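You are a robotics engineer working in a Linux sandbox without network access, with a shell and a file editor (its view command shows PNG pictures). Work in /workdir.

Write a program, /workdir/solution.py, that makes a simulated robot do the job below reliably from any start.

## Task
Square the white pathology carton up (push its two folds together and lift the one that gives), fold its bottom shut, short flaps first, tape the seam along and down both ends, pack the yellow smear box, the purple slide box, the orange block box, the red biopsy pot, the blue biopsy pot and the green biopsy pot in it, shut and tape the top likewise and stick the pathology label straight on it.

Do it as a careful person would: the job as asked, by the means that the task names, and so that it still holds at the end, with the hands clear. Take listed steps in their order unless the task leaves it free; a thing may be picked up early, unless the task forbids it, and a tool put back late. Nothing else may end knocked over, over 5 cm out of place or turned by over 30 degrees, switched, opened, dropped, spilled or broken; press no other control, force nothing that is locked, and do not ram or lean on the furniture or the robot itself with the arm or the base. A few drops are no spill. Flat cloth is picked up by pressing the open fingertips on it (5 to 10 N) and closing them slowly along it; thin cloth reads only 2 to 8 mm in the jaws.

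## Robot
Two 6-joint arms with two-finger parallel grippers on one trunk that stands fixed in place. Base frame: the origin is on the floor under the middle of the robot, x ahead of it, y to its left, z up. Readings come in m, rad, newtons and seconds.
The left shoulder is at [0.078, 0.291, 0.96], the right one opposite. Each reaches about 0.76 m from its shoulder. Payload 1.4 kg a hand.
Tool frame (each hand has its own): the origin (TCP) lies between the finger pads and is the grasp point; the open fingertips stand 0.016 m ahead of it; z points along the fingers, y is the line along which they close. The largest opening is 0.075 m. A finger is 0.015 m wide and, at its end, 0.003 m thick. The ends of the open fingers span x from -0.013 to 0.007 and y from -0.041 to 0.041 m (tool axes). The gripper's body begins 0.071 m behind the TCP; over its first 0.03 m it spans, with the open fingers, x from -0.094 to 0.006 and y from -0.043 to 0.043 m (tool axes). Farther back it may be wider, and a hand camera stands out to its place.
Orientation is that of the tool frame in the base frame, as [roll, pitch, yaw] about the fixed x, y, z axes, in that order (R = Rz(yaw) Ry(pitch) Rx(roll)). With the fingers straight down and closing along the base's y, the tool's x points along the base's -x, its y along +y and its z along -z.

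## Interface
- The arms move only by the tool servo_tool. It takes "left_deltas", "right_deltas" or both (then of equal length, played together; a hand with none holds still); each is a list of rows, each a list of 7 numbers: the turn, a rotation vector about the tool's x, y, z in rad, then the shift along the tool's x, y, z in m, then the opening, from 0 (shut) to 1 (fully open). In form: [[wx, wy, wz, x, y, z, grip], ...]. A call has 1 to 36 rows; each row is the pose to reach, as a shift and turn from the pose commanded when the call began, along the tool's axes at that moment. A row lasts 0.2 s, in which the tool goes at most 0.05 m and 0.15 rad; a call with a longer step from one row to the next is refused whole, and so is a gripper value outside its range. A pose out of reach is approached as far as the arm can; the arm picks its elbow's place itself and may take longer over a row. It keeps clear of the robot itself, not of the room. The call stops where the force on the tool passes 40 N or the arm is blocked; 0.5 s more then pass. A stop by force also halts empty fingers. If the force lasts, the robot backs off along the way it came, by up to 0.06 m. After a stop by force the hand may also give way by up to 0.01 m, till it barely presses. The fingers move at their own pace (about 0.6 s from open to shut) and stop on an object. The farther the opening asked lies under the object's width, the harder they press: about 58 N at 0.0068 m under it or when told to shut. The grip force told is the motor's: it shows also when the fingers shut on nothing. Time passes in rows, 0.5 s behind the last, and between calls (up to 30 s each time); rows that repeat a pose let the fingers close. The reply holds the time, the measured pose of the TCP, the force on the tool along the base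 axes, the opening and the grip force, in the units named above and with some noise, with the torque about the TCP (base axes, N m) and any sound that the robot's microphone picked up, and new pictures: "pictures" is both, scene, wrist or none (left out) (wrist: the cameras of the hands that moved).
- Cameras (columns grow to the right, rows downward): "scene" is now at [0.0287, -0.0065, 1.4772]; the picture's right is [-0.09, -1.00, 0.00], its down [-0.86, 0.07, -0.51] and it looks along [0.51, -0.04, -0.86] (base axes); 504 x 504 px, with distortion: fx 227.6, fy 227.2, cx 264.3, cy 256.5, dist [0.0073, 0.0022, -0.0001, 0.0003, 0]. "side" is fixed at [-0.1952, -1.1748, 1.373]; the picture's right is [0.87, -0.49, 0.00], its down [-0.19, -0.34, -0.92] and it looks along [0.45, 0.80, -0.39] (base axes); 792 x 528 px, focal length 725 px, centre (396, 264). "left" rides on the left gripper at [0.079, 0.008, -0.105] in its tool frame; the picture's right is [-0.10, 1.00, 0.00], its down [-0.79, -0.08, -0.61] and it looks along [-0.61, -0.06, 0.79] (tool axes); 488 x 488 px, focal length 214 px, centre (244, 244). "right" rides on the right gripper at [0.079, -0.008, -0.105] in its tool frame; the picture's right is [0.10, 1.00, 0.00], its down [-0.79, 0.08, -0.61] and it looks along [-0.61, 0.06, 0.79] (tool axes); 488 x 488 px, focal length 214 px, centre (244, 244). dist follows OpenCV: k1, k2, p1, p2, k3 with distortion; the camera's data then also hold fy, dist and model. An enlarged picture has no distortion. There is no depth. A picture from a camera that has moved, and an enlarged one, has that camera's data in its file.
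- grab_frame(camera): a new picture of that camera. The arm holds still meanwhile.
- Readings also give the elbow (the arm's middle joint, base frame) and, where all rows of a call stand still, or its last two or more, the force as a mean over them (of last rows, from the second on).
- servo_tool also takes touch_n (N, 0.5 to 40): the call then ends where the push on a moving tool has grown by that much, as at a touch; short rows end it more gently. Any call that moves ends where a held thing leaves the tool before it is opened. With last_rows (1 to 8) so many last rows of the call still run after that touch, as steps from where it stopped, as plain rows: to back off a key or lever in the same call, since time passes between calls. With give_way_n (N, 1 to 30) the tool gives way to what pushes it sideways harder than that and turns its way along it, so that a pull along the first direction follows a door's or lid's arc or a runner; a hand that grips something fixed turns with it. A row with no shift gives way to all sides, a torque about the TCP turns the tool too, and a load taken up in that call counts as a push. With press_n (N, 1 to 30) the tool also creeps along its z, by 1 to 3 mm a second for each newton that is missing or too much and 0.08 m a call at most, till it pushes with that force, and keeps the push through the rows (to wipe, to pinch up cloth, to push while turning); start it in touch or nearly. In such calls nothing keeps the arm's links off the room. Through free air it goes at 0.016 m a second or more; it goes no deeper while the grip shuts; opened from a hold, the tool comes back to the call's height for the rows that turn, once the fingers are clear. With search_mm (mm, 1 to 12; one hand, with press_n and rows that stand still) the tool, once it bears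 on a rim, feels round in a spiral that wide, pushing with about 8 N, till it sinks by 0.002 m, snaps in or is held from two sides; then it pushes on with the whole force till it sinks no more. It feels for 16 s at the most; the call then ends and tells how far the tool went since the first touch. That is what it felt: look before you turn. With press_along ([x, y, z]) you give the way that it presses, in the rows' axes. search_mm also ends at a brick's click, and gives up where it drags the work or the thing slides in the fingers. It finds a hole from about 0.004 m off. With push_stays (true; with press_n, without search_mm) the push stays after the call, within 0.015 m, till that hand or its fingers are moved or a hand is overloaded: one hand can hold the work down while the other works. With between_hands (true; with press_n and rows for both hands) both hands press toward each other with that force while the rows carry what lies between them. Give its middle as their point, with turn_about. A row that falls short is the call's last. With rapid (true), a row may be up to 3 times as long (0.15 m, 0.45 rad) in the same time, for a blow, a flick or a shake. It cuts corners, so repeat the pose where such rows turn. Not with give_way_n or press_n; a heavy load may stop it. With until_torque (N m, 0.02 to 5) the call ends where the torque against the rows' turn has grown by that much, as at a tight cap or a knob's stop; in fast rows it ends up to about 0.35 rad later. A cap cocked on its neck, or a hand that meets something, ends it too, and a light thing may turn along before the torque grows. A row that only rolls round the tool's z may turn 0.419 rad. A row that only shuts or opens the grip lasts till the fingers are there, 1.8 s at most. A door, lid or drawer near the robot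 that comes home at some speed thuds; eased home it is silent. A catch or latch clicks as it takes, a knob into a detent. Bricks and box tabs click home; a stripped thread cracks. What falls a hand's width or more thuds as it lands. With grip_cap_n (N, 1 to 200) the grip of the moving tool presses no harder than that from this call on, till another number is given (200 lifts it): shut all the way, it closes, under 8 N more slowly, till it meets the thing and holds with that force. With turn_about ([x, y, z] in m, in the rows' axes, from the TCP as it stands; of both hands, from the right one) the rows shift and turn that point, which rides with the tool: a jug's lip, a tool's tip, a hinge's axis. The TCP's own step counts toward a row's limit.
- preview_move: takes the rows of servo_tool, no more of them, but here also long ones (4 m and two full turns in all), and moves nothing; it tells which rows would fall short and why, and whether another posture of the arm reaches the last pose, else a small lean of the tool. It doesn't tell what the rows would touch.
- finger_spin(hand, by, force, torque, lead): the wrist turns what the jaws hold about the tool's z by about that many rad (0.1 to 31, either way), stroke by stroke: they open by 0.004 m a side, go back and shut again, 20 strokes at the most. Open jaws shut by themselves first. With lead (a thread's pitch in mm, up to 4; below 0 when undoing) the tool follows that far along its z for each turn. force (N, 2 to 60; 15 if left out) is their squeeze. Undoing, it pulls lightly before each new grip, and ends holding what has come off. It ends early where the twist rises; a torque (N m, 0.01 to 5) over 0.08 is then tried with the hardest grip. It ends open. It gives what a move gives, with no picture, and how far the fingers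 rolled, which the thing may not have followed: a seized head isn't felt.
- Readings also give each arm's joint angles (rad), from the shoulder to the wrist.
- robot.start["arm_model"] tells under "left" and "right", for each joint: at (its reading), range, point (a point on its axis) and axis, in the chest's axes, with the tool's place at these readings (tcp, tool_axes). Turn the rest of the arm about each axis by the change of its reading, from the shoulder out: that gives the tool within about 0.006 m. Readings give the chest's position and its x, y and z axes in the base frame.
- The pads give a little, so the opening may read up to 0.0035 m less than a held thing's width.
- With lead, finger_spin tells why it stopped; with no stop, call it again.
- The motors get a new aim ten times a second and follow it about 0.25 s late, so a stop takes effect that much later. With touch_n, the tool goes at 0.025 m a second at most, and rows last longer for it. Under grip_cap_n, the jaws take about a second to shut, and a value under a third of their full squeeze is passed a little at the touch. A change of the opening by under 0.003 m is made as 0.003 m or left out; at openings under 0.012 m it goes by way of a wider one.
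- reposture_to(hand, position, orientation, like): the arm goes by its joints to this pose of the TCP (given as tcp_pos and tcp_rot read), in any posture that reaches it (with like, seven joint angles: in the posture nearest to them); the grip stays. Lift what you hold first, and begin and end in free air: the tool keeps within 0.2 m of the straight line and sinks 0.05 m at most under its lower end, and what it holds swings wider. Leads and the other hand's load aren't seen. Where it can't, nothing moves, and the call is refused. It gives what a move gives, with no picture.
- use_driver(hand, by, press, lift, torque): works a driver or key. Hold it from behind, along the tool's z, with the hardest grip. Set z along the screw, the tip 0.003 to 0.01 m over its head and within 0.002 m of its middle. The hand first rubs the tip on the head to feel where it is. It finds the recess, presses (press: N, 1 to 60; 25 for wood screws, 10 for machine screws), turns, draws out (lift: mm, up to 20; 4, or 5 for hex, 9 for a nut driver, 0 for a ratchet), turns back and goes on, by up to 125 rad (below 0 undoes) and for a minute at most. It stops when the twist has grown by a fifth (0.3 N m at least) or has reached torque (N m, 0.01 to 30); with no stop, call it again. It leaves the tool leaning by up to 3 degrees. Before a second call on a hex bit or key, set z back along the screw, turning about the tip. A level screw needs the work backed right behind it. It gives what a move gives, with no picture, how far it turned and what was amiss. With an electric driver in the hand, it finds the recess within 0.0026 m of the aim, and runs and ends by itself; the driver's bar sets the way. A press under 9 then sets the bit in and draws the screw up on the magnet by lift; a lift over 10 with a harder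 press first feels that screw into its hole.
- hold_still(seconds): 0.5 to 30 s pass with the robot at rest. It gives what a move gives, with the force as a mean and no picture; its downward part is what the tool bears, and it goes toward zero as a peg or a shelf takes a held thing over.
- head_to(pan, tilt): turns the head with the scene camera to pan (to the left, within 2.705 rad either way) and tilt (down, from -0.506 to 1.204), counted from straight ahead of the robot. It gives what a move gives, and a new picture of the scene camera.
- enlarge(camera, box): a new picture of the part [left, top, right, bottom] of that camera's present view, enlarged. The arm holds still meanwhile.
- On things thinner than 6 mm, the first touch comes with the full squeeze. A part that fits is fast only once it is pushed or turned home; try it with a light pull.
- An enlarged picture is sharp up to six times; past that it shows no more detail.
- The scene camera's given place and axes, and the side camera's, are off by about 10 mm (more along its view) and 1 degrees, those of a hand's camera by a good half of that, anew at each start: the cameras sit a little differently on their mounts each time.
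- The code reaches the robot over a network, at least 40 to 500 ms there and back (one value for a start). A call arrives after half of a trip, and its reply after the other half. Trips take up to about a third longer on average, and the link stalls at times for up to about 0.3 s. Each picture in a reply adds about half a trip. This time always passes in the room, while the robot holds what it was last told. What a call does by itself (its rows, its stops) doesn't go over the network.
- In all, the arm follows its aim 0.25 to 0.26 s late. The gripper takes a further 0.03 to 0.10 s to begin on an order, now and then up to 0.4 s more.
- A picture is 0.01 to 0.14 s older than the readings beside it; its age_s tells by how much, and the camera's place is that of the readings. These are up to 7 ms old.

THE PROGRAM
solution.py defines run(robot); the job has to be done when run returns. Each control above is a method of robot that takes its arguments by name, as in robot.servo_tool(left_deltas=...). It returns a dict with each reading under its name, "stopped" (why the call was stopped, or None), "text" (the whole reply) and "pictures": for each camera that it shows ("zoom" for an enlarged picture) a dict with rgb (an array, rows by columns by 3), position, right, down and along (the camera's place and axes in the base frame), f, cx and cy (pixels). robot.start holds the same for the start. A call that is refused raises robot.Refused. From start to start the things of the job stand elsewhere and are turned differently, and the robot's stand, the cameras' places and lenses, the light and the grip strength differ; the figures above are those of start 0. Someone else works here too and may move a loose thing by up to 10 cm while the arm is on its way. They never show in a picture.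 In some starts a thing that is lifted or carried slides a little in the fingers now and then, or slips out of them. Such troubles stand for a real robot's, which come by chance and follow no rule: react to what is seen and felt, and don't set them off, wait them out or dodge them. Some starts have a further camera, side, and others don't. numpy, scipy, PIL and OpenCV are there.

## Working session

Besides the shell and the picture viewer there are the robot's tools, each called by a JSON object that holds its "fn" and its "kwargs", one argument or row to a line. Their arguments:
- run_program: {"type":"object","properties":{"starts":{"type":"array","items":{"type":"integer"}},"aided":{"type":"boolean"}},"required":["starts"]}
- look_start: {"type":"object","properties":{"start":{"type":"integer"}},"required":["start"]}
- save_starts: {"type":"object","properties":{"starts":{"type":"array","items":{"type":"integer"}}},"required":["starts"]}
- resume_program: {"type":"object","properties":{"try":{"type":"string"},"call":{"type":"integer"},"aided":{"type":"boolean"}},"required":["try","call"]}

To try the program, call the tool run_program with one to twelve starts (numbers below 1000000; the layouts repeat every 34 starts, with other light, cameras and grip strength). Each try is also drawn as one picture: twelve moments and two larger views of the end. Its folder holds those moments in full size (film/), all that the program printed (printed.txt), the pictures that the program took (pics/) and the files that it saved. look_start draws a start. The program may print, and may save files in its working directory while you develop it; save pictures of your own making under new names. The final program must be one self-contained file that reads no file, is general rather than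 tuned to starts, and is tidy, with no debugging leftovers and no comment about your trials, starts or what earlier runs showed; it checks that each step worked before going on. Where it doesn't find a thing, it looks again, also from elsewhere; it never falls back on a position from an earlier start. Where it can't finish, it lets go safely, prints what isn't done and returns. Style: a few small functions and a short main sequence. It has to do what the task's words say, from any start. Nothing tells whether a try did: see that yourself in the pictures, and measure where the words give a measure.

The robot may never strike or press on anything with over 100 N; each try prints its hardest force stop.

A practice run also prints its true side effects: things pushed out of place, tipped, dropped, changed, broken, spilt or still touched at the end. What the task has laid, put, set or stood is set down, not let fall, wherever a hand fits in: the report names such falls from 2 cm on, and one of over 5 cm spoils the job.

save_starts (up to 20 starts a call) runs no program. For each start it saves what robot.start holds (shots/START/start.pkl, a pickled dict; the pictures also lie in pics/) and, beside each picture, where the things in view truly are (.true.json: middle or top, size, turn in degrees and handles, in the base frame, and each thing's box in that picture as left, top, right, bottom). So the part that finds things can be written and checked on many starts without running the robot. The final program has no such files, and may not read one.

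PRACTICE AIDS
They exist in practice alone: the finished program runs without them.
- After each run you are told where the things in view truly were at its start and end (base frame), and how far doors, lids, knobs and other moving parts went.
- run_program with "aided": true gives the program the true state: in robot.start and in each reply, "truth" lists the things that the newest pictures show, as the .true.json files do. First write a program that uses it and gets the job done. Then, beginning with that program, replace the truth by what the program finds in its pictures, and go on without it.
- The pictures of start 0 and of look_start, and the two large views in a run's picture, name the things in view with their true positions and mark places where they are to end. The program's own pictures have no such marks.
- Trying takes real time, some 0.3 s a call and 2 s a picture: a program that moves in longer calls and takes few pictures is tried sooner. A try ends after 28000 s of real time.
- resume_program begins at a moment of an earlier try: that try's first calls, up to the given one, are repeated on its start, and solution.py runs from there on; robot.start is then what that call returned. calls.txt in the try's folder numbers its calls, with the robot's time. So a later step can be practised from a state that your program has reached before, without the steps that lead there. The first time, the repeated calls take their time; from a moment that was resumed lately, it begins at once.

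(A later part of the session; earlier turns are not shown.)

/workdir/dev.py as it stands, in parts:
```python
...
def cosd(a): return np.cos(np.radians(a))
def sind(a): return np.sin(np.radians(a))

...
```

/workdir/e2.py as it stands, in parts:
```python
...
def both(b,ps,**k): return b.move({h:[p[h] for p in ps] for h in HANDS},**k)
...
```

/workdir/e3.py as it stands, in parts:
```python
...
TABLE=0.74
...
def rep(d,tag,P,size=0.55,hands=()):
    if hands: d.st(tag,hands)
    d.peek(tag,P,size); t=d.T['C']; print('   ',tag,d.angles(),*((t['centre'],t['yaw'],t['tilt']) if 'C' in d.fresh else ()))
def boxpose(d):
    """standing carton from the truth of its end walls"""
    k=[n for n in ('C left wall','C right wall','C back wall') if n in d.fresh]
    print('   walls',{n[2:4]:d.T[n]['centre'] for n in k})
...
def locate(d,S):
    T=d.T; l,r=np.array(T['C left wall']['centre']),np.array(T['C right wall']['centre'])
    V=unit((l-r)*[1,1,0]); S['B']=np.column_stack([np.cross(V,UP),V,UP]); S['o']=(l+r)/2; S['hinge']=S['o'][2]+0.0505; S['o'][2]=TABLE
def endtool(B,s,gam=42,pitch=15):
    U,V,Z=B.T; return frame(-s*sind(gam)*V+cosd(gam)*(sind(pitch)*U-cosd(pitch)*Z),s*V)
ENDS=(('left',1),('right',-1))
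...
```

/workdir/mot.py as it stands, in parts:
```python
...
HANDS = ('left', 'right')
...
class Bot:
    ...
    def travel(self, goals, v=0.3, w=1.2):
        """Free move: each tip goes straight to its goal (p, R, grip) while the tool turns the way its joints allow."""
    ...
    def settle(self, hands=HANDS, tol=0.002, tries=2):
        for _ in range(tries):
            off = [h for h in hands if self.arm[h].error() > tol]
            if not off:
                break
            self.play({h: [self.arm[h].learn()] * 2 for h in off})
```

```bash
cd /workdir; cat kin.py mot.py dev.py
```

```text
import numpy as np
from scipy.spatial.transform import Rotation as Rot

def rotv(v):
    v = np.asarray(v, float)
    a = np.linalg.norm(v)
    if a < 1e-12:
        return np.eye(3)
    x, y, z = v / a
    K = np.array([[0, -z, y], [z, 0, -x], [-y, x, 0]])
    return np.eye(3) + np.sin(a) * K + (1 - np.cos(a)) * K @ K

def logR(R):
    return Rot.from_matrix(R).as_rotvec()

def Rx(d): return rotv([np.radians(d), 0, 0])
def Ry(d): return rotv([0, np.radians(d), 0])
def Rz(d): return rotv([0, 0, np.radians(d)])
def unit(v):
    v = np.asarray(v, float)
    return v / np.linalg.norm(v)
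DOWN = np.diag([-1., 1., -1.])
def frame(z, x):
    z = unit(z); x = np.asarray(x, float); x = unit(x - z * (x @ z))
    return np.column_stack([x, np.cross(z, x), z])

class Chain:
    USED = [0, 1, 3, 4, 5, 6]
    def __init__(self, model, chest):
        u = self.USED
        self.at = np.array(model['at'])[u]
        self.lo, self.hi = np.array(model['range'])[u].T
        self.pts = np.array(model['point'])[u] + chest
        self.axes = np.array([unit(a) for a in np.array(model['axis'])[u]])
        self.tcp = np.array(model['tcp']) + chest
        self.tool = Rot.from_matrix(np.array(model['tool_axes']).T).as_matrix()
    def links(self, q):
        R, t = np.eye(3), np.zeros(3)
        pts, axes = [], []
        for p, a, d in zip(self.pts, self.axes, q - self.at):
            pts.append(R @ p + t); axes.append(R @ a)
            Q = rotv(a * d)
            t = t + R @ (p - Q @ p)
            R = R @ Q
        return R @ self.tcp + t, R @ self.tool, np.array(pts), np.array(axes)
    def fk(self, q):
        return self.links(q)[:2]
    def jac(self, q):
        p, R, pts, axes = self.links(q)
        return np.vstack([np.cross(axes, p - pts).T, axes.T])
    def ik(self, p, R, q=None, n=60):
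        if q is None:
            d = p - self.pts[0]
            q = np.array([np.arctan2(d[1], d[0]) * self.axes[0][2], 0.3, 1.6, 0.8, 1.57, 0.])
        q = np.array(q, float)
        for _ in range(n):
            p0, R0, pts, axes = self.links(q)
            e = np.r_[p - p0, 0.2 * logR(R @ R0.T)]
            if np.linalg.norm(e) < 1e-5:
                break
            J = np.vstack([np.cross(axes, p0 - pts).T, 0.2 * axes.T])
            dq = J.T @ np.linalg.solve(J @ J.T + 1e-4 * np.eye(6), e)
            q = np.clip(q + dq * min(1, 0.4 / np.abs(dq).max()), self.lo, self.hi)
        return q, np.linalg.norm(e)
    def solve(self, p, R, q=None):
        seeds = [q, None] + [np.array([0, 0.3, 1.6, 0.5, 1.57 + a, r]) for a in (-0.8, 0.8) for r in (-1.5, 1.5)]
        for seed in seeds:
            q, miss = self.ik(p, R, seed, 40)
            if miss < 1e-3:
                return q
        raise ValueError(f'cannot reach {np.round(p, 3)}')
    def margin(self, q):
        return np.minimum(q - self.lo, self.hi - q).min()
from kin import *

HANDS = ('left', 'right')
STIFF = np.array([80., 80., 80., 10., 10., 10.])
FRICTION = np.array([0.0055, 0.016, 0.017, 0.021, 0.02, 0.019])
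UP = np.array([0., 0., 1.])

class Arm:
    """One arm: the wanted pose (p, R) and push, and the command that makes the soft joints reach it."""
    def __init__(self, name, start):
        self.name = name
        self.chain = Chain(start['arm_model'][name], np.array(start['chest position']))
        self.grip = 1.0
        self.load = (0.0, np.zeros(3))
        self.tip = np.zeros(3)
        self.lead = {1: FRICTION.copy(), -1: -FRICTION}
        self.read(start)
        self.restart(self.pos, self.rot)

    def read(self, reply):
        n = self.name
        self.pos = np.array(reply[n + '_tcp_pos'])
        self.rot = Rot.from_euler('xyz', reply[n + '_tcp_rot']).as_matrix()
        self.q = self.chain.ik(self.pos, self.rot, np.array(reply[n + '_joint angles'])[Chain.USED], 5)[0]
        self.force = np.array(reply[n + '_force'])
        self.width = reply[n + '_gripper_width']

    def restart(self, p, R):
        self.p, self.R = np.array(p, float), R
        self.cp, self.cR = self.p, R
        self.qd = self.qc = self.chain.ik(self.p, R, self.q)[0]
        self.push = np.zeros(3)
        self.way = np.zeros(6)
        self.bend = np.zeros(6)

    def command(self):
        lead = np.where(self.way > 0, self.lead[1], np.where(self.way < 0, self.lead[-1], 0))
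        self.qc = np.clip(self.qd + lead + self.bend, self.chain.lo + 0.01, self.chain.hi - 0.01)
        return (*self.chain.fk(self.qc), self.grip)

    def aim(self, p, R, grip, push):
        q, miss = self.chain.ik(p, R, self.qd)
        if miss > 0.004:
            raise ValueError(f'{self.name} cannot reach {np.round(p, 3)} {np.round(q, 2)} {miss:.3f}')
        self.way = np.where(np.abs(q - self.qd) > 3e-4, np.sign(q - self.qd), self.way)
        self.p, self.R, self.grip, self.push, self.qd = p, R, grip, push, q
        weight = self.load[0] * UP
        self.bend = self.chain.jac(q).T @ np.r_[push + weight, np.cross(R @ self.load[1], weight) + np.cross(R @ self.tip, push)] / STIFF
        return self.command()

    def learn(self, gain=1.0):
        """Take what is left of the error into the joints' leads, and aim each joint at its goal anew."""
        e = self.qd - self.q
        for j in range(6):
            if self.way[j]:
                lead = self.lead[int(self.way[j])]
                lead[j] = np.clip(lead[j] + gain * e[j], *(self.way[j] * FRICTION[j] + np.array([-0.06, 0.06])))
        self.way = np.where(np.abs(e) > 0.15 * FRICTION, np.sign(e), self.way)
        return self.command()

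    @property
    def at(self):
        return self.pos + self.rot @ self.tip

    @property
    def goal(self):
        return self.p + self.R @ self.tip

    def error(self):
        return np.linalg.norm(self.at - self.goal) + 0.1 * np.linalg.norm(logR(self.rot @ self.R.T))

    def torques(self):
        return STIFF * (self.qc - self.q - (self.qc - self.qd - self.bend))

class Bot:
    def __init__(self, robot):
        self.robot = robot
        self.arm = {h: Arm(h, robot.start) for h in HANDS}
        self.last = robot.start
        self.n = 0

    def call(self, name, **kw):
        reply = getattr(self.robot, name)(**kw)
        self.n += 1
        if 'left_tcp_pos' in reply:
            for a in self.arm.values():
                a.read(reply)
            self.last = reply
        return reply

    def place(self, h, p, R):
        a = self.arm[h]
        p = np.asarray(p) - R @ a.tip
        self.call('reposture_to', hand=h, position=list(map(float, p)), orientation=Rot.from_matrix(R).as_euler('xyz').tolist())
        a.restart(p, R)

    def play(self, rows, **kw):
        for i in range(0, max(map(len, rows.values())), 36):
            args = {}
            for h, r in rows.items():
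                a = self.arm[h]
                args[h + '_deltas'] = [[*map(float, logR(a.cR.T @ R)), *map(float, a.cR.T @ (p - a.cp)), float(g)] for p, R, g in r[i:i + 36]]
                a.cp, a.cR = r[i:i + 36][-1][:2]
            reply = self.call('servo_tool', rapid=True, **args, **kw)
            if reply['stopped']:
                for h in rows:
                    self.arm[h].restart(self.arm[h].pos, self.arm[h].rot)
                break
        return reply

    def move(self, paths, v=0.15, w=0.6, rest=1, **kw):
        """paths: hand -> waypoints (p, R, grip, push), None for unchanged. The hands pass their n-th waypoints together."""
        rows = {h: [] for h in paths}
        for k in range(max(map(len, paths.values()))):
            legs, n = {}, 1
            for h, way in paths.items():
                a = self.arm[h]
                now = (a.p + a.R @ a.tip, a.R, a.grip, a.push)
                goal = [c if x is None else x for c, x in zip(now, tuple(way[min(k, len(way) - 1)]) + (None,) * 3)]
                step, turn, more = np.asarray(goal[0]) - now[0], logR(a.R.T @ goal[1]), np.asarray(goal[3]) - a.push
                legs[h] = now, step, turn, goal[2], more
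                n = max(n, np.linalg.norm(step) / (0.2 * v), np.linalg.norm(turn) / (0.2 * w), np.linalg.norm(more) / 2)
            n = int(np.ceil(n - 1e-6))
            for h, (now, step, turn, grip, more) in legs.items():
                a = self.arm[h]
                for t in np.arange(1, n + 1) / n:
                    R = now[1] @ rotv(turn * t)
                    rows[h].append(a.aim(now[0] + step * t - R @ a.tip, R, grip, now[3] + more * t))
        return self.play({h: r + r[-1:] * rest for h, r in rows.items()}, **kw)

    def travel(self, goals, v=0.3, w=1.2):
        """Free move: each tip goes straight to its goal (p, R, grip) while the tool turns the way its joints allow."""
        rows, ends, n = {}, {}, 2
        for h, (p, R, grip) in goals.items():
            a = self.arm[h]
            ends[h] = a.goal, a.qd, a.chain.solve(np.asarray(p) - R @ a.tip, R, a.qd)
            n = max(n, np.linalg.norm(p - a.goal) / (0.2 * v), np.abs(ends[h][2] - a.qd).max() / (0.2 * w))
        n = int(np.ceil(1.3 * n))
        for h, (p, R, grip) in goals.items():
            a, (p0, q0, q1) = self.arm[h], ends[h]
            rows[h] = []
            for t in 0.5 - 0.5 * np.cos(np.pi * np.arange(1, n + 1) / n):
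                q = q0 + (q1 - q0) * t
                Rt = a.chain.fk(q)[1]
                q = a.chain.ik(p0 + (p - p0) * t - Rt @ a.tip, Rt, q, 15)[0]
                a.qd = a.qd if np.abs(q - a.qd).max() < 0.5 else q
                rows[h].append(a.aim(*a.chain.fk(q), grip, np.zeros(3)))
        return self.play({h: r + r[-1:] for h, r in rows.items()})

    def go(self, h, p=None, R=None, g=None, push=None, **kw):
        return self.move({h: [(p, R, g, push)]}, **kw)

    def settle(self, hands=HANDS, tol=0.002, tries=2):
        for _ in range(tries):
            off = [h for h in hands if self.arm[h].error() > tol]
            if not off:
                break
            self.play({h: [self.arm[h].learn()] * 2 for h in off})
import os, pickle, time, json
from PIL import Image
from mot import *
np.set_printoptions(precision=3, suppress=True, linewidth=200)
def project(pic, P):
    d = np.atleast_2d(P) - pic['position']
    x, y, z = d @ pic['right'], d @ pic['down'], d @ pic['along']
    return np.c_[pic['cx'] + pic['f'] * x / z, pic['cy'] + pic.get('fy', pic['f']) * y / z]
def ii(v): return '[' + ' '.join(str(int(round(x))) for x in v) + ']'
class Dev:
    def __init__(self, b):
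        self.b = b; self.n = 0; self.cams = {}
        for c, p in b.robot.start['pictures'].items(): self.cams[c] = p
        self.T = {}
        self.upd(b.robot.start)
    def upd(self, r):
        for t in r.get('truth', []) or []:
            self.T[t['name'].replace('white pathology carton', 'C')] = t
        self.fresh = [t['name'].replace('white pathology carton', 'C') for t in r.get('truth', []) or []]
    def peek(self, name, P=(0.45, 0, 0.85), size=0.5, cam=None):
        cam = cam or getattr(self, 'cam', 'side')
        if cam not in self.cams:
            self.cams[cam] = self.b.call('grab_frame', camera=cam)['pictures'][cam]
        pic = self.cams[cam]
        P = np.array(P, float)
        u, v = project(pic, P)[0]
        H, W = pic['rgb'].shape[:2]
        h = min(size / 2 * pic['f'] / ((P - pic['position']) @ pic['along']), W / 2 - 1); hv = h * H / W
        u = np.clip(u, h, W - h); v = np.clip(v, hv, H - hv)
        r = self.b.call('enlarge', camera=cam, box=[int(u - h), int(v - hv), int(u + h), int(v + hv)])
        self.upd(r)
        self.save(name, r['pictures']['zoom'])
        return r
    def save(self, name, pic):
        Image.fromarray(pic['rgb']).save(f'p{self.n:02d}_{name}.png')
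        pickle.dump(pic, open(f'p{self.n:02d}_{name}.pkl', 'wb')); self.n += 1
    def grab(self, name, cam):
        r = self.b.call('grab_frame', camera=cam); self.upd(r); self.cams[cam] = r['pictures'][cam]
        self.save(name, r['pictures'][cam]); return r
    def angles(self):
        return ' '.join(f"{''.join(w[0] for w in k.split()[1:])}={self.T[k]['now']:.0f}" for k in sorted(self.fresh) if 'now' in self.T[k])
    def st(self, tag, hands=HANDS):
        s = tag
        for h in hands:
            a = self.b.arm[h]
            s += f" | {h[0]} {ii(a.at * 1000)} e{ii((a.at - a.goal) * 1000)} r{ii(np.degrees(logR(a.rot @ a.R.T)))} F{ii(feel(a))}"
        print(s, self.b.last['stopped'] or '')

def feel(a):
    J = a.chain.jac(a.q)[:3]
    w = 1 / (STIFF * FRICTION)
    return np.linalg.lstsq(J.T * w[:, None], a.torques() * w, rcond=None)[0]
def counter():
    import fcntl
    with open('/workdir/cnt', 'r+') as f:
        k = int(f.read()); f.seek(0); f.write(str(k + 1)); f.truncate()
    return k

def staged(robot, stages):
    """resume.txt: 'runs/NNN_startS stage' (or empty); then stages after that one run."""
    words = open('/workdir/resume.txt').read().split()
    if words and 'arm_model' not in robot.start or words and robot.start['time'] > 0.5:
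        b, d, S = pickle.load(open(f'/workdir/{words[0]}/ck_{words[1]}.pkl', 'rb')); b.robot = robot; d.n = 0
        stages = stages[[f.__name__ for f in stages].index(words[1]) + 1:]
    else:
        b = Bot(robot); d = Dev(b); S = {}
    if isinstance(robot, Fake): robot.b = b
    for f in stages:
        f(b, d, S)
        b.robot = None; pickle.dump((b, d, S), open(f'ck_{f.__name__}.pkl', 'wb')); b.robot = robot
        print('== done', f.__name__, 'call', b.n, 't', b.last['time'])
def cosd(a): return np.cos(np.radians(a))
def sind(a): return np.sin(np.radians(a))

class Fake:
    """offline stand-in: goes exactly where told; catches reach errors before a real run"""
    def __init__(self, start): self.start = start; self.b = None
    def __getattr__(self, name):
        def f(**kw):
            b = self.b; r = dict(b.last); r['stopped'] = None; r['truth'] = []; r['text'] = ''
            if name == 'servo_tool':
                for h in HANDS:
                    rows = np.array(kw.get(h + '_deltas', [[0] * 7]), float)
                    st = np.diff(np.vstack([np.zeros(7), rows]), axis=0)
                    if np.linalg.norm(st[:, 3:6], axis=1).max() > 0.15 or np.linalg.norm(st[:, :3], axis=1).max() > 0.45: print('STEP too long', h)
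            for h, a in b.arm.items():
                p, R, q = a.p, a.R, a.qd
                if name == 'reposture_to' and kw['hand'] == h:
                    p, R = np.array(kw['position']), Rot.from_euler('xyz', kw['orientation']).as_matrix(); q = a.chain.ik(p, R)[0]
                r[h + '_tcp_pos'] = p; r[h + '_tcp_rot'] = Rot.from_matrix(R).as_euler('xyz'); r[h + '_joint angles'] = np.insert(q, 2, 0)
            pic = pickle.load(open('/workdir/shots/31/start.pkl', 'rb'))['pictures']['side']
            r['pictures'] = {k: pic for k in ('zoom', 'side', 'scene', 'left', 'right')}
            return r
        return f
```

```bash
cd /workdir; cat e1.py e2.py e3.py; cat dry.sh off.py sheet.sh
```

```text
from dev import *
def wall(d):
    for k,f in (('C left wall',1),('C right wall',1),('C back wall',-1)):
        if k in d.fresh: return d.T[k]['now'] if f>0 else 180-d.T[k]['now']
    return 90
def square(b,d,S):
    b.call('head_to',pan=0,tilt=1.0)
    L,Rr=b.arm['left'],b.arm['right']
    tl,tr=38,16
    b.place('right',[0.35,-0.3,1.0],Ry(-15)@DOWN); b.place('left',[0.35,0.3,1.0],Ry(-15)@DOWN)
    if 'C inside' not in d.T: d.grab('s','scene')
    t=d.T['C inside']; yaw=t['yaw']; M=Rz(yaw); X,Y,Z=M.T
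    c=np.array(t['top']); c[2]=0.74; c+=0.045*Y
    RL=Rz(yaw+90)@Rx(-tl)@Ry(-20)@DOWN; RR=Rz(yaw+90)@Rx(tr)@Ry(-20)@DOWN
    L.tip=np.array([0.002,-0.003,0.016]); Rr.tip=np.array([0.002,-0.0375,0.016])
    pl=c-0.120*X+0.003*Z; pr=c+0.268*X
    b.move({'left':[(pl+0.12*Z,RL,0),(pl+0.02*Z,)],'right':[(pr+0.12*Z,RR,1),(pr+0.02*Z,)]})
    b.settle()
    b.move({'left':[(pl,),(None,None,None,-3*Z)],'right':[(pr,),(None,None,None,-3*Z)]},v=0.03)
    pl[2]=L.at[2]; pr[2]=Rr.at[2]+0.008
    b.move({'right':[(pr,None,None,0*Z)]},v=0.03); b.settle(['right'],tol=0.0007,tries=3)
    b.move({'left':[(pl+0.008*X,)],'right':[(pr-0.018*X,)]},v=0.01)
    b.move({'left':[(None,None,None,4*X-2*Z)],'right':[(None,None,None,-4*X)]},v=0.03)
    pr=Rr.at.copy()
    def ang(tag):
        d.peek(tag,c+0.07*X+0.08*Z,0.6); return wall(d)
    for F in range(8,33,4):
        up=min(0.025,(F-4)*0.003)
        b.move({'left':[(None,None,None,F*X+(F*up/0.37-2)*Z)],'right':[(pr+up*Z,None,None,-F*X-F*up/0.37*Z)]},v=0.03)
        if F>12 and ang('a')>5: break
    def fold(th): return pr+0.15*((cosd(th)-1)*X+sind(th)*Z)-0.012*Z
    b.move({'left':[(None,None,None,4*X-3*Z)],'right':[(fold(20),None,None,-4*X)]},v=0.03)
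    b.move({'left':[(None,None,None,2*X-3*Z)],'right':[(fold(th),None,None,-2*X-(th>60)*2*Z) for th in range(20,86,5)]},v=0.06)
    b.move({'right':[(None,None,None,-1*X-6*Z)]})
    b.move({'left':[(None,None,None,0*X),(L.goal-0.03*X+0.04*Z,),(L.goal-0.1*X+0.12*Z,)]})
    for th1 in (140,):
        b.move({'right':[(fold(th),None,None,-1*X-5*Z) for th in range(90,th1+1,5)]},v=0.06); a=ang('c')
        b.move({'right':[(fold(th),None,None,-3*Z) for th in range(th1,84,-5)]},v=0.08)
        b.move({'right':[(fold(85)+0.005*Z,None,None,0*Z),(fold(75)+0.012*Z,)]},v=0.05,rest=5); a2=ang('r'); print(th1,a,a2)
        if a2>87: break
        b.move({'right':[(fold(75),),(fold(85),None,None,-1*X-5*Z)]},v=0.05)
    b.move({'right':[(fold(85)+0.05*Z+0.05*X,)]})
    t=d.T['C']; S['M']=Rz(t['yaw']); S['c']=np.array(t['centre'])+0.076*UP
def turn(b,d,S,M,c,M1,c1,psi0=50,psi1=-30,gam=58,F=6):
    """M: X axis (to the right), Y forward, Z up; c: pinch centre"""
    def poses(M,c,psi,gap,push,gam=gam):
        X,Y,Z=M.T; e=sind(psi)*Y-cosd(psi)*Z
        return {h:(c+s*(0.112+gap)*X,frame(cosd(gam)*e-sind(gam)*s*X,s*X),1,-s*push*X) for h,s in (('left',-1),('right',1))}
    def go(ps,**k): b.move({h:[p[h] for p in ps] for h in HANDS},**k)
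    for h in HANDS: b.arm[h].tip=np.array([-0.013,0,0.016])
    go([poses(M,c+0.1*UP,psi0,0.05,0,40),poses(M,c,psi0,0.02,0)]); b.settle(); d.st('near')
    go([poses(M,c,psi0,0,0),poses(M,c,psi0,0,F)],v=0.03); d.st('squeeze'); d.peek('sq',c,0.7)
    path=[]
    w=logR(M1@M.T)
    for t in np.linspace(0,1,10):
        al=90*t; p=c+(c1-c)*t; p[2]=0.74+0.1265*sind(al)+0.078*cosd(al)+0.025
        path.append(poses(rotv(w*t)@M,p,psi0+(psi1-psi0)*t,0,F))
    go(path,v=0.08,w=0.4); d.st('turned'); d.peek('tu',c1,0.7)
    go([poses(M1,c1,psi1,0,F)],v=0.04); d.st('set')
    go([poses(M1,c1,psi1,0,0),poses(M1,c1,psi1,0.04,0)],v=0.05)
    go([poses(M1,c1+0.03*UP,0,0.06,0),poses(M1,c1+0.12*UP,30,0.08,0,40)]); d.peek('up',c1,0.7)
    print(d.angles(),d.T['C'],d.T['C inside'])
def stand(b,d,S):
    S['c1']=np.array([0.42,0,0.74+0.1265])
    turn(b,d,S,S['M'],S['c'],Rz(-90),S['c1'])

def pinchtest(b,d,S):
    M,c=S['M'],S['c']+0.03*UP; X,Y,Z=M.T
    for h in HANDS: b.arm[h].tip=np.array([0,0,0.016])
    def go(ps,**k): b.move({h:[p[h] for p in ps] for h in HANDS},**k)
    for name,psi,gam,roll,g in [('camin',20,50,1,1),('camin',30,68,1,1),('roll0 shut',30,68,0,0),('roll0 shut',20,50,0,0)]:
        def poses(c,gap,push):
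            e=sind(psi)*Y-cosd(psi)*Z; n=-cosd(psi)*Y-sind(psi)*Z
            return {h:(c+s*(0.112+gap)*X,frame(cosd(gam)*e-sind(gam)*s*X,-s*X if roll else n),g,-s*push*X) for h,s in (('left',-1),('right',1))}
        go([poses(c+0.06*UP,0.04,0),poses(c,0.02,0)]); b.settle(); go([poses(c,0,0),poses(c,0,10)],v=0.03)
        go([poses(c+0.02*UP,0,10)],v=0.02); d.st(f'{name} {gam}'); d.peek('sq',c,0.5); print(d.angles(),d.T['C']['centre'],d.T['C']['tilt'])
        go([poses(c,0,10),poses(c,0,0),poses(c,0.03,0),poses(c+0.06*UP,0.04,0)],v=0.05)
def fric(b,d,S):
    L,Rr=b.arm['left'],b.arm['right']
    b.place('right',[0.35,-0.3,1.0],Ry(-15)@DOWN); b.place('left',[0.35,0.3,1.0],Ry(-15)@DOWN)
    for a in (L,Rr): a.tip=np.array([0,0,0.016])
    pl=np.array([0.40,0.03,0.752]); y=np.array([0,1.,0])
    b.move({'left':[(pl+0.05*UP,Rx(-20)@DOWN,0),(pl,),(None,None,None,-14*UP)]})
    p=np.array([0.43,-0.2,0.7525])
    for name,R,g in [('vert shut',DOWN,0),('vert open',DOWN,1),('+x side down',Ry(-30)@DOWN,1),('-x side down',Rz(-60)@Ry(25)@DOWN,1),('outer face',Rx(30)@DOWN,0)]:
        b.move({'right':[(p+0.03*UP,R,g),(p,)]}); b.move({'right':[(None,None,None,-10*UP)]})
        out=[]
        for s in (1,-1):
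            b.move({'right':[(p+s*0.05*y,)]},v=0.03); out.append(ii(feel(Rr)*10)+ii((Rr.at-Rr.goal)*1000))
        print(name,out); b.move({'right':[(Rr.at,None,None,0*UP),(p+0.03*UP,)]})
    d.peek('e',p,0.5); print(d.T['C'])
    b.move({'left':[(None,None,None,0*UP),(pl+0.1*UP+0.1*y,)]})
    p=np.array([0.42,-0.1,0.7525])
    b.move({'right':[(p+0.03*UP,DOWN,1),(p,)]}); b.move({'right':[(None,None,None,-8*UP)]}); b.move({'right':[(p+0.05*y,)]},v=0.03); d.st('drag',['right'])
    d.peek('e',p,0.5); print(d.T['C'])
def pinchtest(b,d,S):
    M,c=S['M'],S['c']; X,Y,Z=M.T
    for h in HANDS: b.arm[h].tip=np.array([0,0,0.016])
    def go(ps,**k): b.move({h:[p[h] for p in ps] for h in HANDS},**k)
    psi=50
    for gam in (58,66):
        def poses(c,gap,push,gam=gam):
            e=sind(psi)*Y-cosd(psi)*Z
            return {h:(c+s*(0.112+gap)*X,frame(cosd(gam)*e-sind(gam)*s*X,s*X),1,-s*push*X) for h,s in (('left',-1),('right',1))}
        if gam==58: go([poses(c+0.1*UP,0.05,0,40)])
        go([poses(c,0.02,0)]); b.settle(); go([poses(c,0,0),poses(c,0,10)],v=0.03)
        d.peek('sq',c-0.11*X,0.25)
        go([poses(c+0.03*UP,0,10)],v=0.15,rest=0); d.st(f'{gam}')
        for k in range(1,2):
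            r=d.peek('sq',c-0.11*X if k==0 else c,0.25 if k==0 else 0.5); print(d.angles(),d.T['C']['centre'],d.T['C']['tilt'],[d.T[k]['centre'] for k in d.fresh if 'wall' in k])
        go([poses(c,0,10),poses(c,0,0),poses(c,0.02,0)],v=0.05); psi=45
def fric(b,d,S):
    L,Rr=b.arm['left'],b.arm['right']
    b.place('right',[0.35,-0.3,1.0],Ry(-15)@DOWN); b.place('left',[0.35,0.3,1.0],Ry(-15)@DOWN)
    for a in (L,Rr): a.tip=np.array([0,0,0.016])
    pl=np.array([0.40,0.05,0.752]); y=np.array([0,1.,0])
    b.move({'left':[(pl+0.05*UP,Rx(-30)@DOWN,0),(pl,),(None,None,None,-14*UP)]})
    p=np.array([0.44,-0.2,0.7525])
    for name,t,g in [('-x',5,1),('-x',20,1),('-x',27,1),('-x',34,1),('-x',42,1),('+x',-20,1),('+x',-35,1)]:
        R=Rx(-t)@Rz(90)@DOWN
        b.move({'right':[(p+0.02*UP,R,g),(p,)]}); b.move({'right':[(None,None,None,-6*UP)]})
        out=[]
        for s in (1,-1):
            b.move({'right':[(p+s*0.04*np.array([1,0,0]),)]},v=0.04); out.append(ii(feel(Rr)*10)+ii((Rr.at-Rr.goal)*1000))
        print(name,t,np.round(R[2,0],2),out); b.move({'right':[(Rr.at,None,None,0*UP),(p+0.02*UP,)]})
def handpic(b,d,S):
    pic=d.cams['side']; print(pic['position'],pic['along'],pic['right'])
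    b.place('left',[0.3,0.5,1.0],Rz(40)@Ry(-15)@DOWN)
    P=np.array([0.36,-0.12,0.90]); a=b.arm['right']
    v=unit((P-pic['position'])*[1,1,0]); yaw=np.degrees(np.arctan2(-v[1],-v[0]))
    out=[]
    for k,(ro,g) in enumerate([(0,1),(90,1),(0,0)]):
        R=Rz(yaw+ro-(0 if abs(yaw)<100 else 180))@DOWN
        b.go('right',P,R,g); b.settle(['right'])
        d.peek('h',P+0.11*UP,0.5); out.append((a.pos,a.rot))
    pickle.dump(out,open('poses.pkl','wb')); print(yaw)
from e1 import *
SIDES=(('left',-1),('right',1))
def both(b,ps,**k): return b.move({h:[p[h] for p in ps] for h in HANDS},**k)
def raise_up(b,d,S,M,c,yaw1,c1,psi0=68,psi1=2):
    """lying tube, M=[X right, Y forward, Z up], c centre -> stands at c1 (xy) with its near end up"""
    for h in HANDS: b.arm[h].tip=np.zeros(3)
    def hands(M,g,psi,grip,push=0):
        X,Y,Z=M.T; z=sind(psi)*Y-cosd(psi)*Z
        return {h:(g+s*0.1105*X,frame(z,-cosd(psi)*Y-sind(psi)*Z),grip,-push*UP) for h,s in SIDES}
    X,Y,Z=M.T; g=c-0.118*Y
    both(b,[hands(M,g-0.06*Y+0.12*UP,45,1),hands(M,g-0.05*Y,psi0,1)]); b.settle()
    both(b,[hands(M,g,psi0,1)],v=0.08); b.settle(); d.st('at'); d.peek('at',c,0.6)
    both(b,[hands(M,g,psi0,0)],rest=7,grip_cap_n=15); d.st('gripped'); print([b.arm[h].width for h in HANDS],b.last['left_grip_force'])
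    f=[]
    for dz in (0.05,0.03):
        both(b,[hands(M,g+dz*UP,psi0,0)],v=0.04,rest=3); f.append([b.arm[h].force[2] for h in HANDS]); d.st('weigh')
    print('w',np.mean(f,0)); d.peek('lift',c,0.6); print(d.angles(),d.T['C'])
    M1=Rz(yaw1); w=logR(M1@M.T); g1=np.r_[c1,0.74+0.1265+0.118]
    def arc(al): return np.array([-0.2445*cosd(al)+0.078*sind(al),0.2445*sind(al)+0.078*cosd(al)])
    def point(al):
        y,z=arc(al)-arc(90); return g1+y*M1[:,1]+z*UP
    turn=psi0-psi1; path=[]
    for t in np.linspace(0,1,8)[1:]:
        p=g+(point(turn)-g)*t; p[2]=point(turn*t)[2]+0.02
        path.append(hands(rotv(w*t)@M,p,psi0-turn*t,0))
    both(b,path,v=0.1,w=0.5); d.st('turned'); d.peek('turned',np.r_[c1,0.87],0.6); print(d.angles(),d.T['C'])
    both(b,[hands(M1,point(turn),psi1,0,1)],v=0.04,grip_cap_n=4,rest=4)
    both(b,[hands(M1,point(al),psi1+(al-turn)*0.3,0,2) for al in np.linspace(turn,90,5)],v=0.05); d.st('level'); d.peek('level',np.r_[c1,0.87],0.6); print(d.angles(),d.T['C'])
    psi=psi1+(90-turn)*0.3
    both(b,[hands(M1,g1,psi,0.6)],rest=3,grip_cap_n=200)
    both(b,[hands(M1,g1+0.05*UP,psi+15,0.6)]); d.peek('free',np.r_[c1,0.87],0.6); print(d.angles(),d.T['C'])
def stand(b,d,S):
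    raise_up(b,d,S,S['M'],S['c'],-90,[0.40,-0.02])
def sync(d,S):
    t=d.T['C']; S['M']=Rz(t['yaw']); S['c']=np.array(t['centre'])+0.076*UP
def sq2(b,d,S):
    M,c=S['M'],S['c']; X,Y,Z=M.T
    for h in HANDS: b.arm[h].tip=np.array([-0.003,0,0.016])
    def poses(M,c,gap,push,gam=66,psi=25):
        X,Y,Z=M.T; e=sind(psi)*Y-cosd(psi)*Z; n=-cosd(psi)*Y-sind(psi)*Z
        return {h:(c+s*(0.112+gap)*X,frame(cosd(gam)*e-sind(gam)*s*X,n),0,-s*push*X) for h,s in SIDES}
    def rep(tag):
        d.st(tag); d.peek(tag,c,0.5); print('   ',d.angles(),d.T['C']['centre'],d.T['C']['yaw'],d.T['C']['tilt'])
    both(b,[poses(M,c+0.1*UP,0.05,0,40),poses(M,c,0.02,0)]); b.settle()
    both(b,[poses(M,c,0,0),poses(M,c,0,7)],v=0.03); rep('sq')
    c=np.array([0.49,-0.01,c[2]]); M=Rz(-90)
    both(b,[poses(M,c,0,7)],v=0.05); rep('slid')
    both(b,[poses(M,c+0.03*UP,0,7)],v=0.05); rep('lift')
    both(b,[poses(M,c,0,7),poses(M,c,0,0),poses(M,c,0.03,0)],v=0.05); both(b,[poses(M,c+0.13*UP,0.05,0,20)]); rep('off'); sync(d,S)
def fric2(b,d,S):
    L,Rr=b.arm['left'],b.arm['right']
    b.place('right',[0.35,-0.3,1.0],Ry(-15)@DOWN); b.place('left',[0.35,0.3,1.0],Ry(-15)@DOWN)
    for a in (L,Rr): a.tip=np.array([0,0,0.016])
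    t=d.T['C']; X,Y,Z=Rz(t['yaw']).T; c=np.array(t['centre']); c[2]=0.7525
    for hold,ph,test,spots in (('right',c+0.22*X,'left',[('lwall',c-0.06*X),('lflap',c-0.06*X-0.09*Y)]),('left',c-0.07*X,'right',[('bwall',c+0.16*X),('bflap',c+0.16*X-0.09*Y)])):
        b.move({hold:[(ph+0.1*UP,Ry(-20)@DOWN,1),(ph,),(None,None,None,-18*UP)],test:[(spots[0][1]+0.1*UP,Ry(-20)@DOWN,0)]})
        for name,p in spots:
            b.move({test:[(p+0.03*UP,),(p,),(None,None,None,-6*UP)]}); out=[]
            for s in (1,-1):
                b.move({test:[(p+s*0.035*X,)]},v=0.03); a=b.arm[test]; out.append(ii(feel(a)*10)+ii((a.at-a.goal)*1000))
            print(name,out); b.move({test:[(a.at,None,None,0*UP),(p+0.03*UP,)]})
        b.move({hold:[(None,None,None,0*UP),(ph+0.1*UP,)]}); d.peek('e',c,0.5); print(d.T['C']['centre'])
def sq3(b,d,S):
    M,c=S['M'],S['c']; X,Y,Z=M.T
    for h in HANDS: b.arm[h].tip=np.array([-0.003,0,0.016])
    def poses(M,c,gap,push,gam=66,psi=25):
        X,Y,Z=M.T; e=sind(psi)*Y-cosd(psi)*Z; n=-cosd(psi)*Y-sind(psi)*Z
        return {h:(c+s*(0.112+gap)*X,frame(cosd(gam)*e-sind(gam)*s*X,n),0,-s*push*X) for h,s in SIDES}
    def rep(tag):
        d.st(tag); d.peek(tag,c-0.06*X,0.3); print('   ',d.angles(),d.T['C']['centre'],d.T['C']['yaw'],d.T['C']['tilt'],b.arm['left'].force,b.arm['right'].force)
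    both(b,[poses(M,c+0.1*UP,0.05,0,40),poses(M,c,0.02,0)]); b.settle()
    both(b,[poses(M,c,0,0),poses(M,c,0,7)],v=0.03); rep('sq')
    b.call('hold_still',seconds=3); rep('wait')
    for dy in (0.01,0.02,0.03,0.0,-0.02):
        both(b,[poses(M,c+dy*Y,0,7)],v=0.03); rep(f'y{dy}')
    both(b,[poses(M,c,0,7),poses(M,c,0,0),poses(M,c,0.03,0)],v=0.05); both(b,[poses(M,c+0.13*UP,0.05,0,20)]); d.peek('e',c,0.5); sync(d,S)
def sq4(b,d,S):
    M,c=S['M'],S['c']; X,Y,Z=M.T
    for h in HANDS: b.arm[h].tip=np.array([-0.003,0,0.016])
    def poses(M,c,gap,push,gam=66,psi=25):
        X,Y,Z=M.T; e=sind(psi)*Y-cosd(psi)*Z; n=-cosd(psi)*Y-sind(psi)*Z
        return {h:(c+s*(0.112+gap)*X,frame(cosd(gam)*e-sind(gam)*s*X,n),0,-s*push*X) for h,s in SIDES}
    def rep(tag):
        d.st(tag); d.peek(tag,c,0.5); print('   ',d.angles(),d.T['C']['centre'],d.T['C']['yaw'],d.T['C']['tilt'])
    p=c+0.078*Z
    b.move({'right':[(p+0.03*UP,Ry(-25)@DOWN,0),(p,),(None,None,None,-4*UP)]}); rep('top')
    b.move({'right':[(p+0.03*Y,)]},v=0.03); rep('dragged'); b.move({'right':[(None,None,None,0*UP),(p+0.03*Y+0.04*UP,)]}); sync(d,S); M,c=S['M'],S['c']; X,Y,Z=M.T
    both(b,[poses(M,c+0.1*UP,0.05,0,40),poses(M,c,0.02,0)]); b.settle()
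    both(b,[poses(M,c,0,0)],v=0.03); b.settle()
    for k,dp in enumerate((0*Y,0.02*Y,0.03*UP,-0.03*UP)):
        rows={h+'_deltas':[[0,0,0,*map(float,b.arm[h].cR.T@dp*t),0] for t in np.linspace(0.1,1,10)] for h in HANDS}
        Rr=b.arm['right']
        r=b.call('servo_tool',**rows,press_n=8,between_hands=True); rep(f'bh{k}')
        if k==0: print(r['text'][-400:])
    for h in HANDS: b.arm[h].restart(b.arm[h].pos,b.arm[h].rot)
    both(b,[poses(M,c,0.03,0)],v=0.05); both(b,[poses(M,c+0.13*UP,0.05,0,20)]); d.peek('e',c,0.5); sync(d,S)
def sq5(b,d,S):
    M,c=S['M'],S['c']; X,Y,Z=M.T
    for h in HANDS: b.arm[h].tip=np.array([-0.003,0,0.016])
    def poses(M,c,gap,push,gam=62,psi=25):
        X,Y,Z=M.T; e=sind(psi)*Y-cosd(psi)*Z; n=-cosd(psi)*Y-sind(psi)*Z
        return {h:(c+s*(0.112+gap)*X,frame(cosd(gam)*e-sind(gam)*s*X,n),0,-s*push*X) for h,s in SIDES}
    def rep(tag):
        d.peek(tag,c,0.5); print('   ',tag,d.angles(),d.T['C']['centre'],d.T['C']['yaw'],d.T['C']['tilt'])
    both(b,[poses(M,c+0.1*UP,0.05,0,40),poses(M,c,0.02,0)]); b.settle()
    both(b,[poses(M,c,0,0),poses(M,c,0,6)],v=0.03); rep('sq')
    both(b,[poses(M,c+0.02*Y,0,6)],v=0.03); rep('fw')
    both(b,[poses(M,c,0,6),poses(M,c,0,0),poses(M,c,0.03,0)],v=0.05); both(b,[poses(M,c+0.13*UP,0.05,0,20)]); d.peek('e',c,0.5); sync(d,S)
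def stand(b,d,S):
    raise_up(b,d,S,S['M'],S['c'],-90,[0.40,0.0],psi0=66)
def qpose(M,H,psi,s=1,r=0.056):
    X,Y,Z=M.T; z=sind(psi)*Y-cosd(psi)*Z
    return H-r*z,frame(z,s*X)
def qtest(b,d,S):
    M,c=S['M'],S['c']; X,Y,Z=M.T; h='right'; a=b.arm[h]; a.tip=np.zeros(3)
    b.place('left',[0.3,0.45,1.0],Rz(20)@Ry(-15)@DOWN)
    H=c-0.0505*Y+0.0765*Z
    def rep(tag):
        d.st(tag,[h]); d.peek(tag,H+0.05*Y,0.6); print('   ',d.angles(),d.T['C']['centre'],d.T['C']['yaw'],d.T['C']['tilt'])
    p,R=qpose(M,H,55)
    b.place(h,p-0.05*Y+0.08*UP,R)
    b.move({h:[(p-0.05*Y-0.025*UP,R,1)]}); b.settle([h]); b.move({h:[(p-0.025*UP,),(p,)]},v=0.06); rep('open')
    b.go(h,g=0,rest=7,grip_cap_n=20); rep('shut'); print(a.width,b.last['right_grip_force'])
    f=[]
    for dz in (0.05,0.10,0.15,0.12):
        b.go(h,p+dz*UP,v=0.05,rest=3); f.append(a.force[2])
        if dz!=0.12: rep(f'up{dz}')
    print(f)
    b.go(h,*qpose(M,H+0.12*UP-0.04*Y,15),rest=5); rep('pitch15')
    S['H']=H+0.15*UP
from e2 import *
TABLE=0.74
PARK={'left':([0.3,0.42,1.0],Rz(10)@Ry(-15)@DOWN),'right':([0.3,-0.42,1.0],Rz(-10)@Ry(-15)@DOWN)}
def park(b,h):
    b.arm[h].tip=np.zeros(3); b.travel({h:(*PARK[h],b.arm[h].grip)})
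def rep(d,tag,P,size=0.55,hands=()):
    if hands: d.st(tag,hands)
    d.peek(tag,P,size); t=d.T['C']; print('   ',tag,d.angles(),*((t['centre'],t['yaw'],t['tilt']) if 'C' in d.fresh else ()))
def boxpose(d):
    """standing carton from the truth of its end walls"""
    k=[n for n in ('C left wall','C right wall','C back wall') if n in d.fresh]
    print('   walls',{n[2:4]:d.T[n]['centre'] for n in k})
def stand(b,d,S):
    M,c=S['M'],S['c']; X,Y,Z=M.T; h='right'; a=b.arm[h]; a.tip=np.zeros(3)
    park(b,'left')
    H=c-0.0505*Y+0.0765*Z
    p,R=qpose(M,H,55)
    b.travel({h:(p-0.05*Y+0.08*UP,R,1)})
    b.move({h:[(p-0.05*Y-0.025*UP,R,1)]}); b.settle([h]); b.move({h:[(p-0.025*UP,),(p,)]},v=0.06)
    b.go(h,g=0,rest=7,grip_cap_n=20)
    M1=Rz(-90+20); c1=np.array([0.44,0.0,TABLE]); Y1=M1[:,1]; psi=20; r=0.068
    def Hat(dl): return c1-0.0765*Y1+(0.153*cosd(dl)-0.177*sind(dl))*Y1+(0.177*cosd(dl)+0.153*sind(dl))*UP
    b.move({h:[(p+0.11*UP,),qpose(M1,Hat(psi+3)+0.03*UP,psi,r=r)]},v=0.12); rep(d,'over',c1+0.13*UP,hands=[h])
    b.move({h:[qpose(M1,Hat(dl),psi+(psi-dl)*0.25,r=r) for dl in (psi+3,15,8,0)]},v=0.05); rep(d,'down',c1+0.13*UP,hands=[h])
    b.go(h,g=0.5,rest=4,grip_cap_n=200); b.go(h,a.p-0.06*a.R[:,2]); rep(d,'free',c1+0.13*UP); boxpose(d)
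    S['B']=Rz(20); S['o']=c1
def locate(d,S):
    T=d.T; l,r=np.array(T['C left wall']['centre']),np.array(T['C right wall']['centre'])
    V=unit((l-r)*[1,1,0]); S['B']=np.column_stack([np.cross(V,UP),V,UP]); S['o']=(l+r)/2; S['hinge']=S['o'][2]+0.0505; S['o'][2]=TABLE
def endtool(B,s,gam=42,pitch=15):
    U,V,Z=B.T; return frame(-s*sind(gam)*V+cosd(gam)*(sind(pitch)*U-cosd(pitch)*Z),s*V)
ENDS=(('left',1),('right',-1))
def shorts(b,d,S):
    locate(d,S); B,o,zh=S['B'],S['o'],S['hinge']; U,V,Z=B.T; top=o+(zh-TABLE)*Z
    for h in HANDS: b.arm[h].tip=np.array([-0.003,0,0.016])
    def at(a,rho=0.055,off=0.004): return {h:(top+s*(0.110-rho*sind(a)+off*cosd(a))*V+(rho*cosd(a)+off*sind(a))*Z,endtool(B,s),0.55) for h,s in ENDS}
    def hi(dv,dz): return {h:(top+s*dv*V+dz*Z,endtool(B,s,45,35),0.55) for h,s in ENDS}
    b.travel(hi(0.15,0.11))
    both(b,[at(-25)]); b.settle()
    for a1 in (90,130):
        both(b,[at(a) for a in range(-25 if a1==90 else 20,a1+1,5)],v=0.08,rest=3); rep(d,f's{a1}',top,hands=HANDS)
        both(b,[at(a) for a in range(a1,10,-10)],v=0.1,rest=3); rep(d,f'r{a1}',top)
    both(b,[hi(0.15,0.09)]); b.call('hold_still',seconds=10); rep(d,'later',top); boxpose(d)
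#!/bin/bash
mkdir -p /tmp/dry; cd /tmp/dry; python3 -c "
import sys; sys.path.insert(0,'/workdir')
import solution,dev,pickle
st=pickle.load(open('/workdir/shots/${1:-31}/start.pkl','rb'))
if open('/workdir/resume.txt').read().split(): st['time']=9
else:
    import json,glob; st['truth']=[t for f in glob.glob('/workdir/shots/${1:-31}/pics/*.true.json') for t in json.load(open(f))['things']]
solution.run(dev.Fake(st))" 2>&1 | grep -E "Error|STEP|== done|line [0-9]+, in" | grep -v -E "mot.py|dev.py|<string>|solution.py"
import pickle
from dev import *
st=pickle.load(open('/workdir/shots/31/start.pkl','rb'))
CH={h:Chain(st['arm_model'][h],np.array(st['chest position'])) for h in HANDS}
def reach(h,p,R,q=None):
    best=None
    for q0 in ([q] if q is not None else [])+[None]+[np.array([0,0.3,1.6,0.5,1.57+a,r]) for a in (-0.8,0.8) for r in (-1.5,1.5)]:
        qq,e=CH[h].ik(np.array(p,float),R,q0,40)
        if e<1e-3: return qq,CH[h].margin(qq)
        if best is None or e<best[1]: best=(qq,e)
    return best[0],-best[1]*5
#!/bin/bash
rm -f /workdir/v/a.png
# sheet.sh [glob] [cols] [scale]: montage of newest run's p*.png
d=$(ls -d /workdir/runs/* | sort -V | tail -1); cd $d; python3 /workdir/tools_m.py /workdir/v/a.png ${2:-3} ${3:-0.66} $(ls ${1:-p*}.png); echo $d; ls ${1:-p*}.png | tr '\n' ' '
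```

```bash
cd /workdir
cat > e4.py <<'E'
from e3 import *
def shorts(b,d,S):
    locate(d,S); B,o,zh=S['B'],S['o'],S['hinge']; U,V,Z=B.T; top=o+(zh-TABLE)*Z
    for h in HANDS: b.arm[h].tip=np.zeros(3)
    def at(a,cx,cz,gam,rho=0.076,dz=0,push=0):
        out={}
        for h,s in ENDS:
            R=endtool(B,s,gam,20); p=top+0.01*U+s*(0.1115-rho*sind(a))*V+(rho*cosd(a)+dz)*Z
            out[h]=(p-R@np.array([cx,0,cz]),R,0,-push*Z)
        return out
    b.travel({h:p[:3] for h,p in at(0,-0.03,-0.004,15,dz=0.05).items()})
    both(b,[at(0,-0.03,-0.004,0,dz=0.015)]); b.settle(); rep(d,'near',top,hands=HANDS)
    both(b,[at(0,-0.03,-0.004,0),at(10,-0.037,-0.012,0,push=3),at(20,-0.045,-0.02,0,push=4)],v=0.03); rep(d,'a20',top,hands=HANDS)
    both(b,[at(30,-0.052,-0.027,0,push=4),at(40,-0.06,-0.035,0,push=4)],v=0.03); rep(d,'a40',top,hands=HANDS)
    both(b,[at(50,-0.013,0.016,25,0.025,push=4),at(60,-0.008,0.018,40,0.05,push=4)],v=0.05); rep(d,'a60',top,hands=HANDS)
    def tipat(a,**k): return at(a,-0.003,0.02,38,0.055,**k)
    both(b,[tipat(a,push=4) for a in (70,80,90)],v=0.05); rep(d,'a90',top,hands=HANDS)
    both(b,[tipat(a) for a in (70,50,30,20)],v=0.08,rest=3); rep(d,'r90',top,hands=HANDS)
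    boxpose(d)
E
echo 'from e4 import *
def run(robot): staged(robot,[square,stand,shorts])' > solution.py; cat resume.txt; ./dry.sh
```

```text
runs/038_start31 stand== done shorts call 54 t 82.0
```

{"fn": "resume_program", "kwargs": {
  "try": "runs/038_start31",
  "call": 41,
  "aided": true
}}

```text
start 31: the program crashed; ended at 82 s after 0 calls; force stops 0; side effects: none; picture: runs/042_start31/film.png
truly, at the start (base frame, m): white pathology carton middle [0.418, -0.034, 0.742], turned -77.0 degrees; yellow smear box middle [0.347, 0.215, 0.755], turned 24.0 degrees; white pathology carton inside top [0.375, -0.044, 0.818], turned -77.0 degrees; purple slide box middle [0.283, 0.373, 0.759], turned 25.0 degrees; orange block box middle [0.315, 0.294, 0.761], turned 18.0 degrees; red biopsy pot middle [0.371, 0.408, 0.765], turned 22.0 degrees; blue biopsy pot middle [0.403, 0.33, 0.765], turned 22.0 degrees; green biopsy pot middle [0.435, 0.251, 0.765], turned 22.0 degrees; pathology label middle [0.34, -0.571, 0.815], turned -72.0 degrees; specimen tray middle [0.352, 0.309, 0.746], turned 22.0 degrees; white pathology carton left bottom flap middle [0.328, -0.019, 0.748], turned to 0.0 degrees (shut 90.0, open 0.0); white pathology carton front bottom flap middle [0.332, -0.054, 0.742], turned to 0.0 degrees (shut 90.0, open 0.0); white pathology carton left wall middle [0.41, 0.0, 0.748], turned to 2.0 degrees (shut 90.0, open 0.0); white pathology carton back bottom flap middle [0.366, -0.2, 0.751], turned to 0.0 degrees (shut 90.0, open 0.0); white pathology carton back wall middle [0.453, -0.18, 0.751], turned to 178.0 degrees (shut 90.0, open 0.0); white pathology carton left top flap middle [0.493, 0.02, 0.748], turned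 to 0.0 degrees (shut 90.0, open 0.0)
truly, at the end (base frame, m): white pathology carton middle [0.332, -0.03, 0.866], turned -68.0 degrees; yellow smear box middle [0.347, 0.215, 0.755], turned 24.0 degrees; white pathology carton inside top [0.403, -0.001, 0.911], turned -68.0 degrees; purple slide box middle [0.283, 0.373, 0.759], turned 25.0 degrees; orange block box middle [0.315, 0.294, 0.761], turned 18.0 degrees; red biopsy pot middle [0.371, 0.408, 0.765], turned 22.0 degrees; blue biopsy pot middle [0.403, 0.33, 0.765], turned 22.0 degrees; green biopsy pot middle [0.435, 0.251, 0.765], turned 22.0 degrees; pathology label middle [0.34, -0.571, 0.815], turned -72.0 degrees; white pathology carton back bottom flap middle [0.474, 0.016, 0.955], turned to 5.9 degrees (shut 90.0, open 0.0); white pathology carton right bottom flap middle [0.447, -0.11, 0.951], turned to -0.0 degrees (shut 90.0, open 0.0); white pathology carton front bottom flap middle [0.332, -0.03, 0.955], turned to 0.0 degrees (shut 90.0, open 0.0); white pathology carton left bottom flap middle [0.363, 0.097, 0.951], turned to 0.0 degrees (shut 90.0, open 0.0); white pathology carton back wall middle [0.478, 0.018, 0.866], turned to 94.1 degrees (shut 90.0, open 0.0); white pathology carton right wall middle [0.447, -0.11, 0.866], turned to 85.9 degrees (shut 90.0, open 0.0); white pathology carton left wall middle [0.363, 0.097, 0.866], turned to 85.9 degrees (shut 90.0, open 0.0)
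truly, parts that move: white pathology carton left bottom flap turns from 90 (shut) to 0 (open) degrees: 0 at the start, 0 to 0 on the way, 0 at the end; white pathology carton front bottom flap turns from 90 (shut) to 0 (open) degrees: 0 at the start, 0 to 0 on the way, 0 at the end; white pathology carton left wall turns from 90 (shut) to 0 (open) degrees: 2 at the start, 2 to 85.9 on the way, 85.9 at the end; white pathology carton back bottom flap turns from 90 (shut) to 0 (open) degrees: 0 at the start, 0 to 5.9 on the way, 5.9 at the end; white pathology carton back wall turns from 90 (shut) to 0 (open) degrees: 178 at the start, 94.1 to 178 on the way, 94.1 at the end; white pathology carton left top flap turns from 90 (shut) to 0 (open) degrees: 0 at the start, 0 to 0 on the way, 0 at the end; white pathology carton right bottom flap turns from 90 (shut) to 0 (open) degrees: -0 at the start, -0 to -0 on the way, -0 at the end; white pathology carton right wall turns from 90 (shut) to 0 (open) degrees: 85.9 at the start, 85.9 to 85.9 on the way, 85.9 at the end
Traceback (most recent call last):
  File "solution.py", line 1, in <module>
    from e4 import *
ModuleNotFoundError: No module named 'e4'
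```

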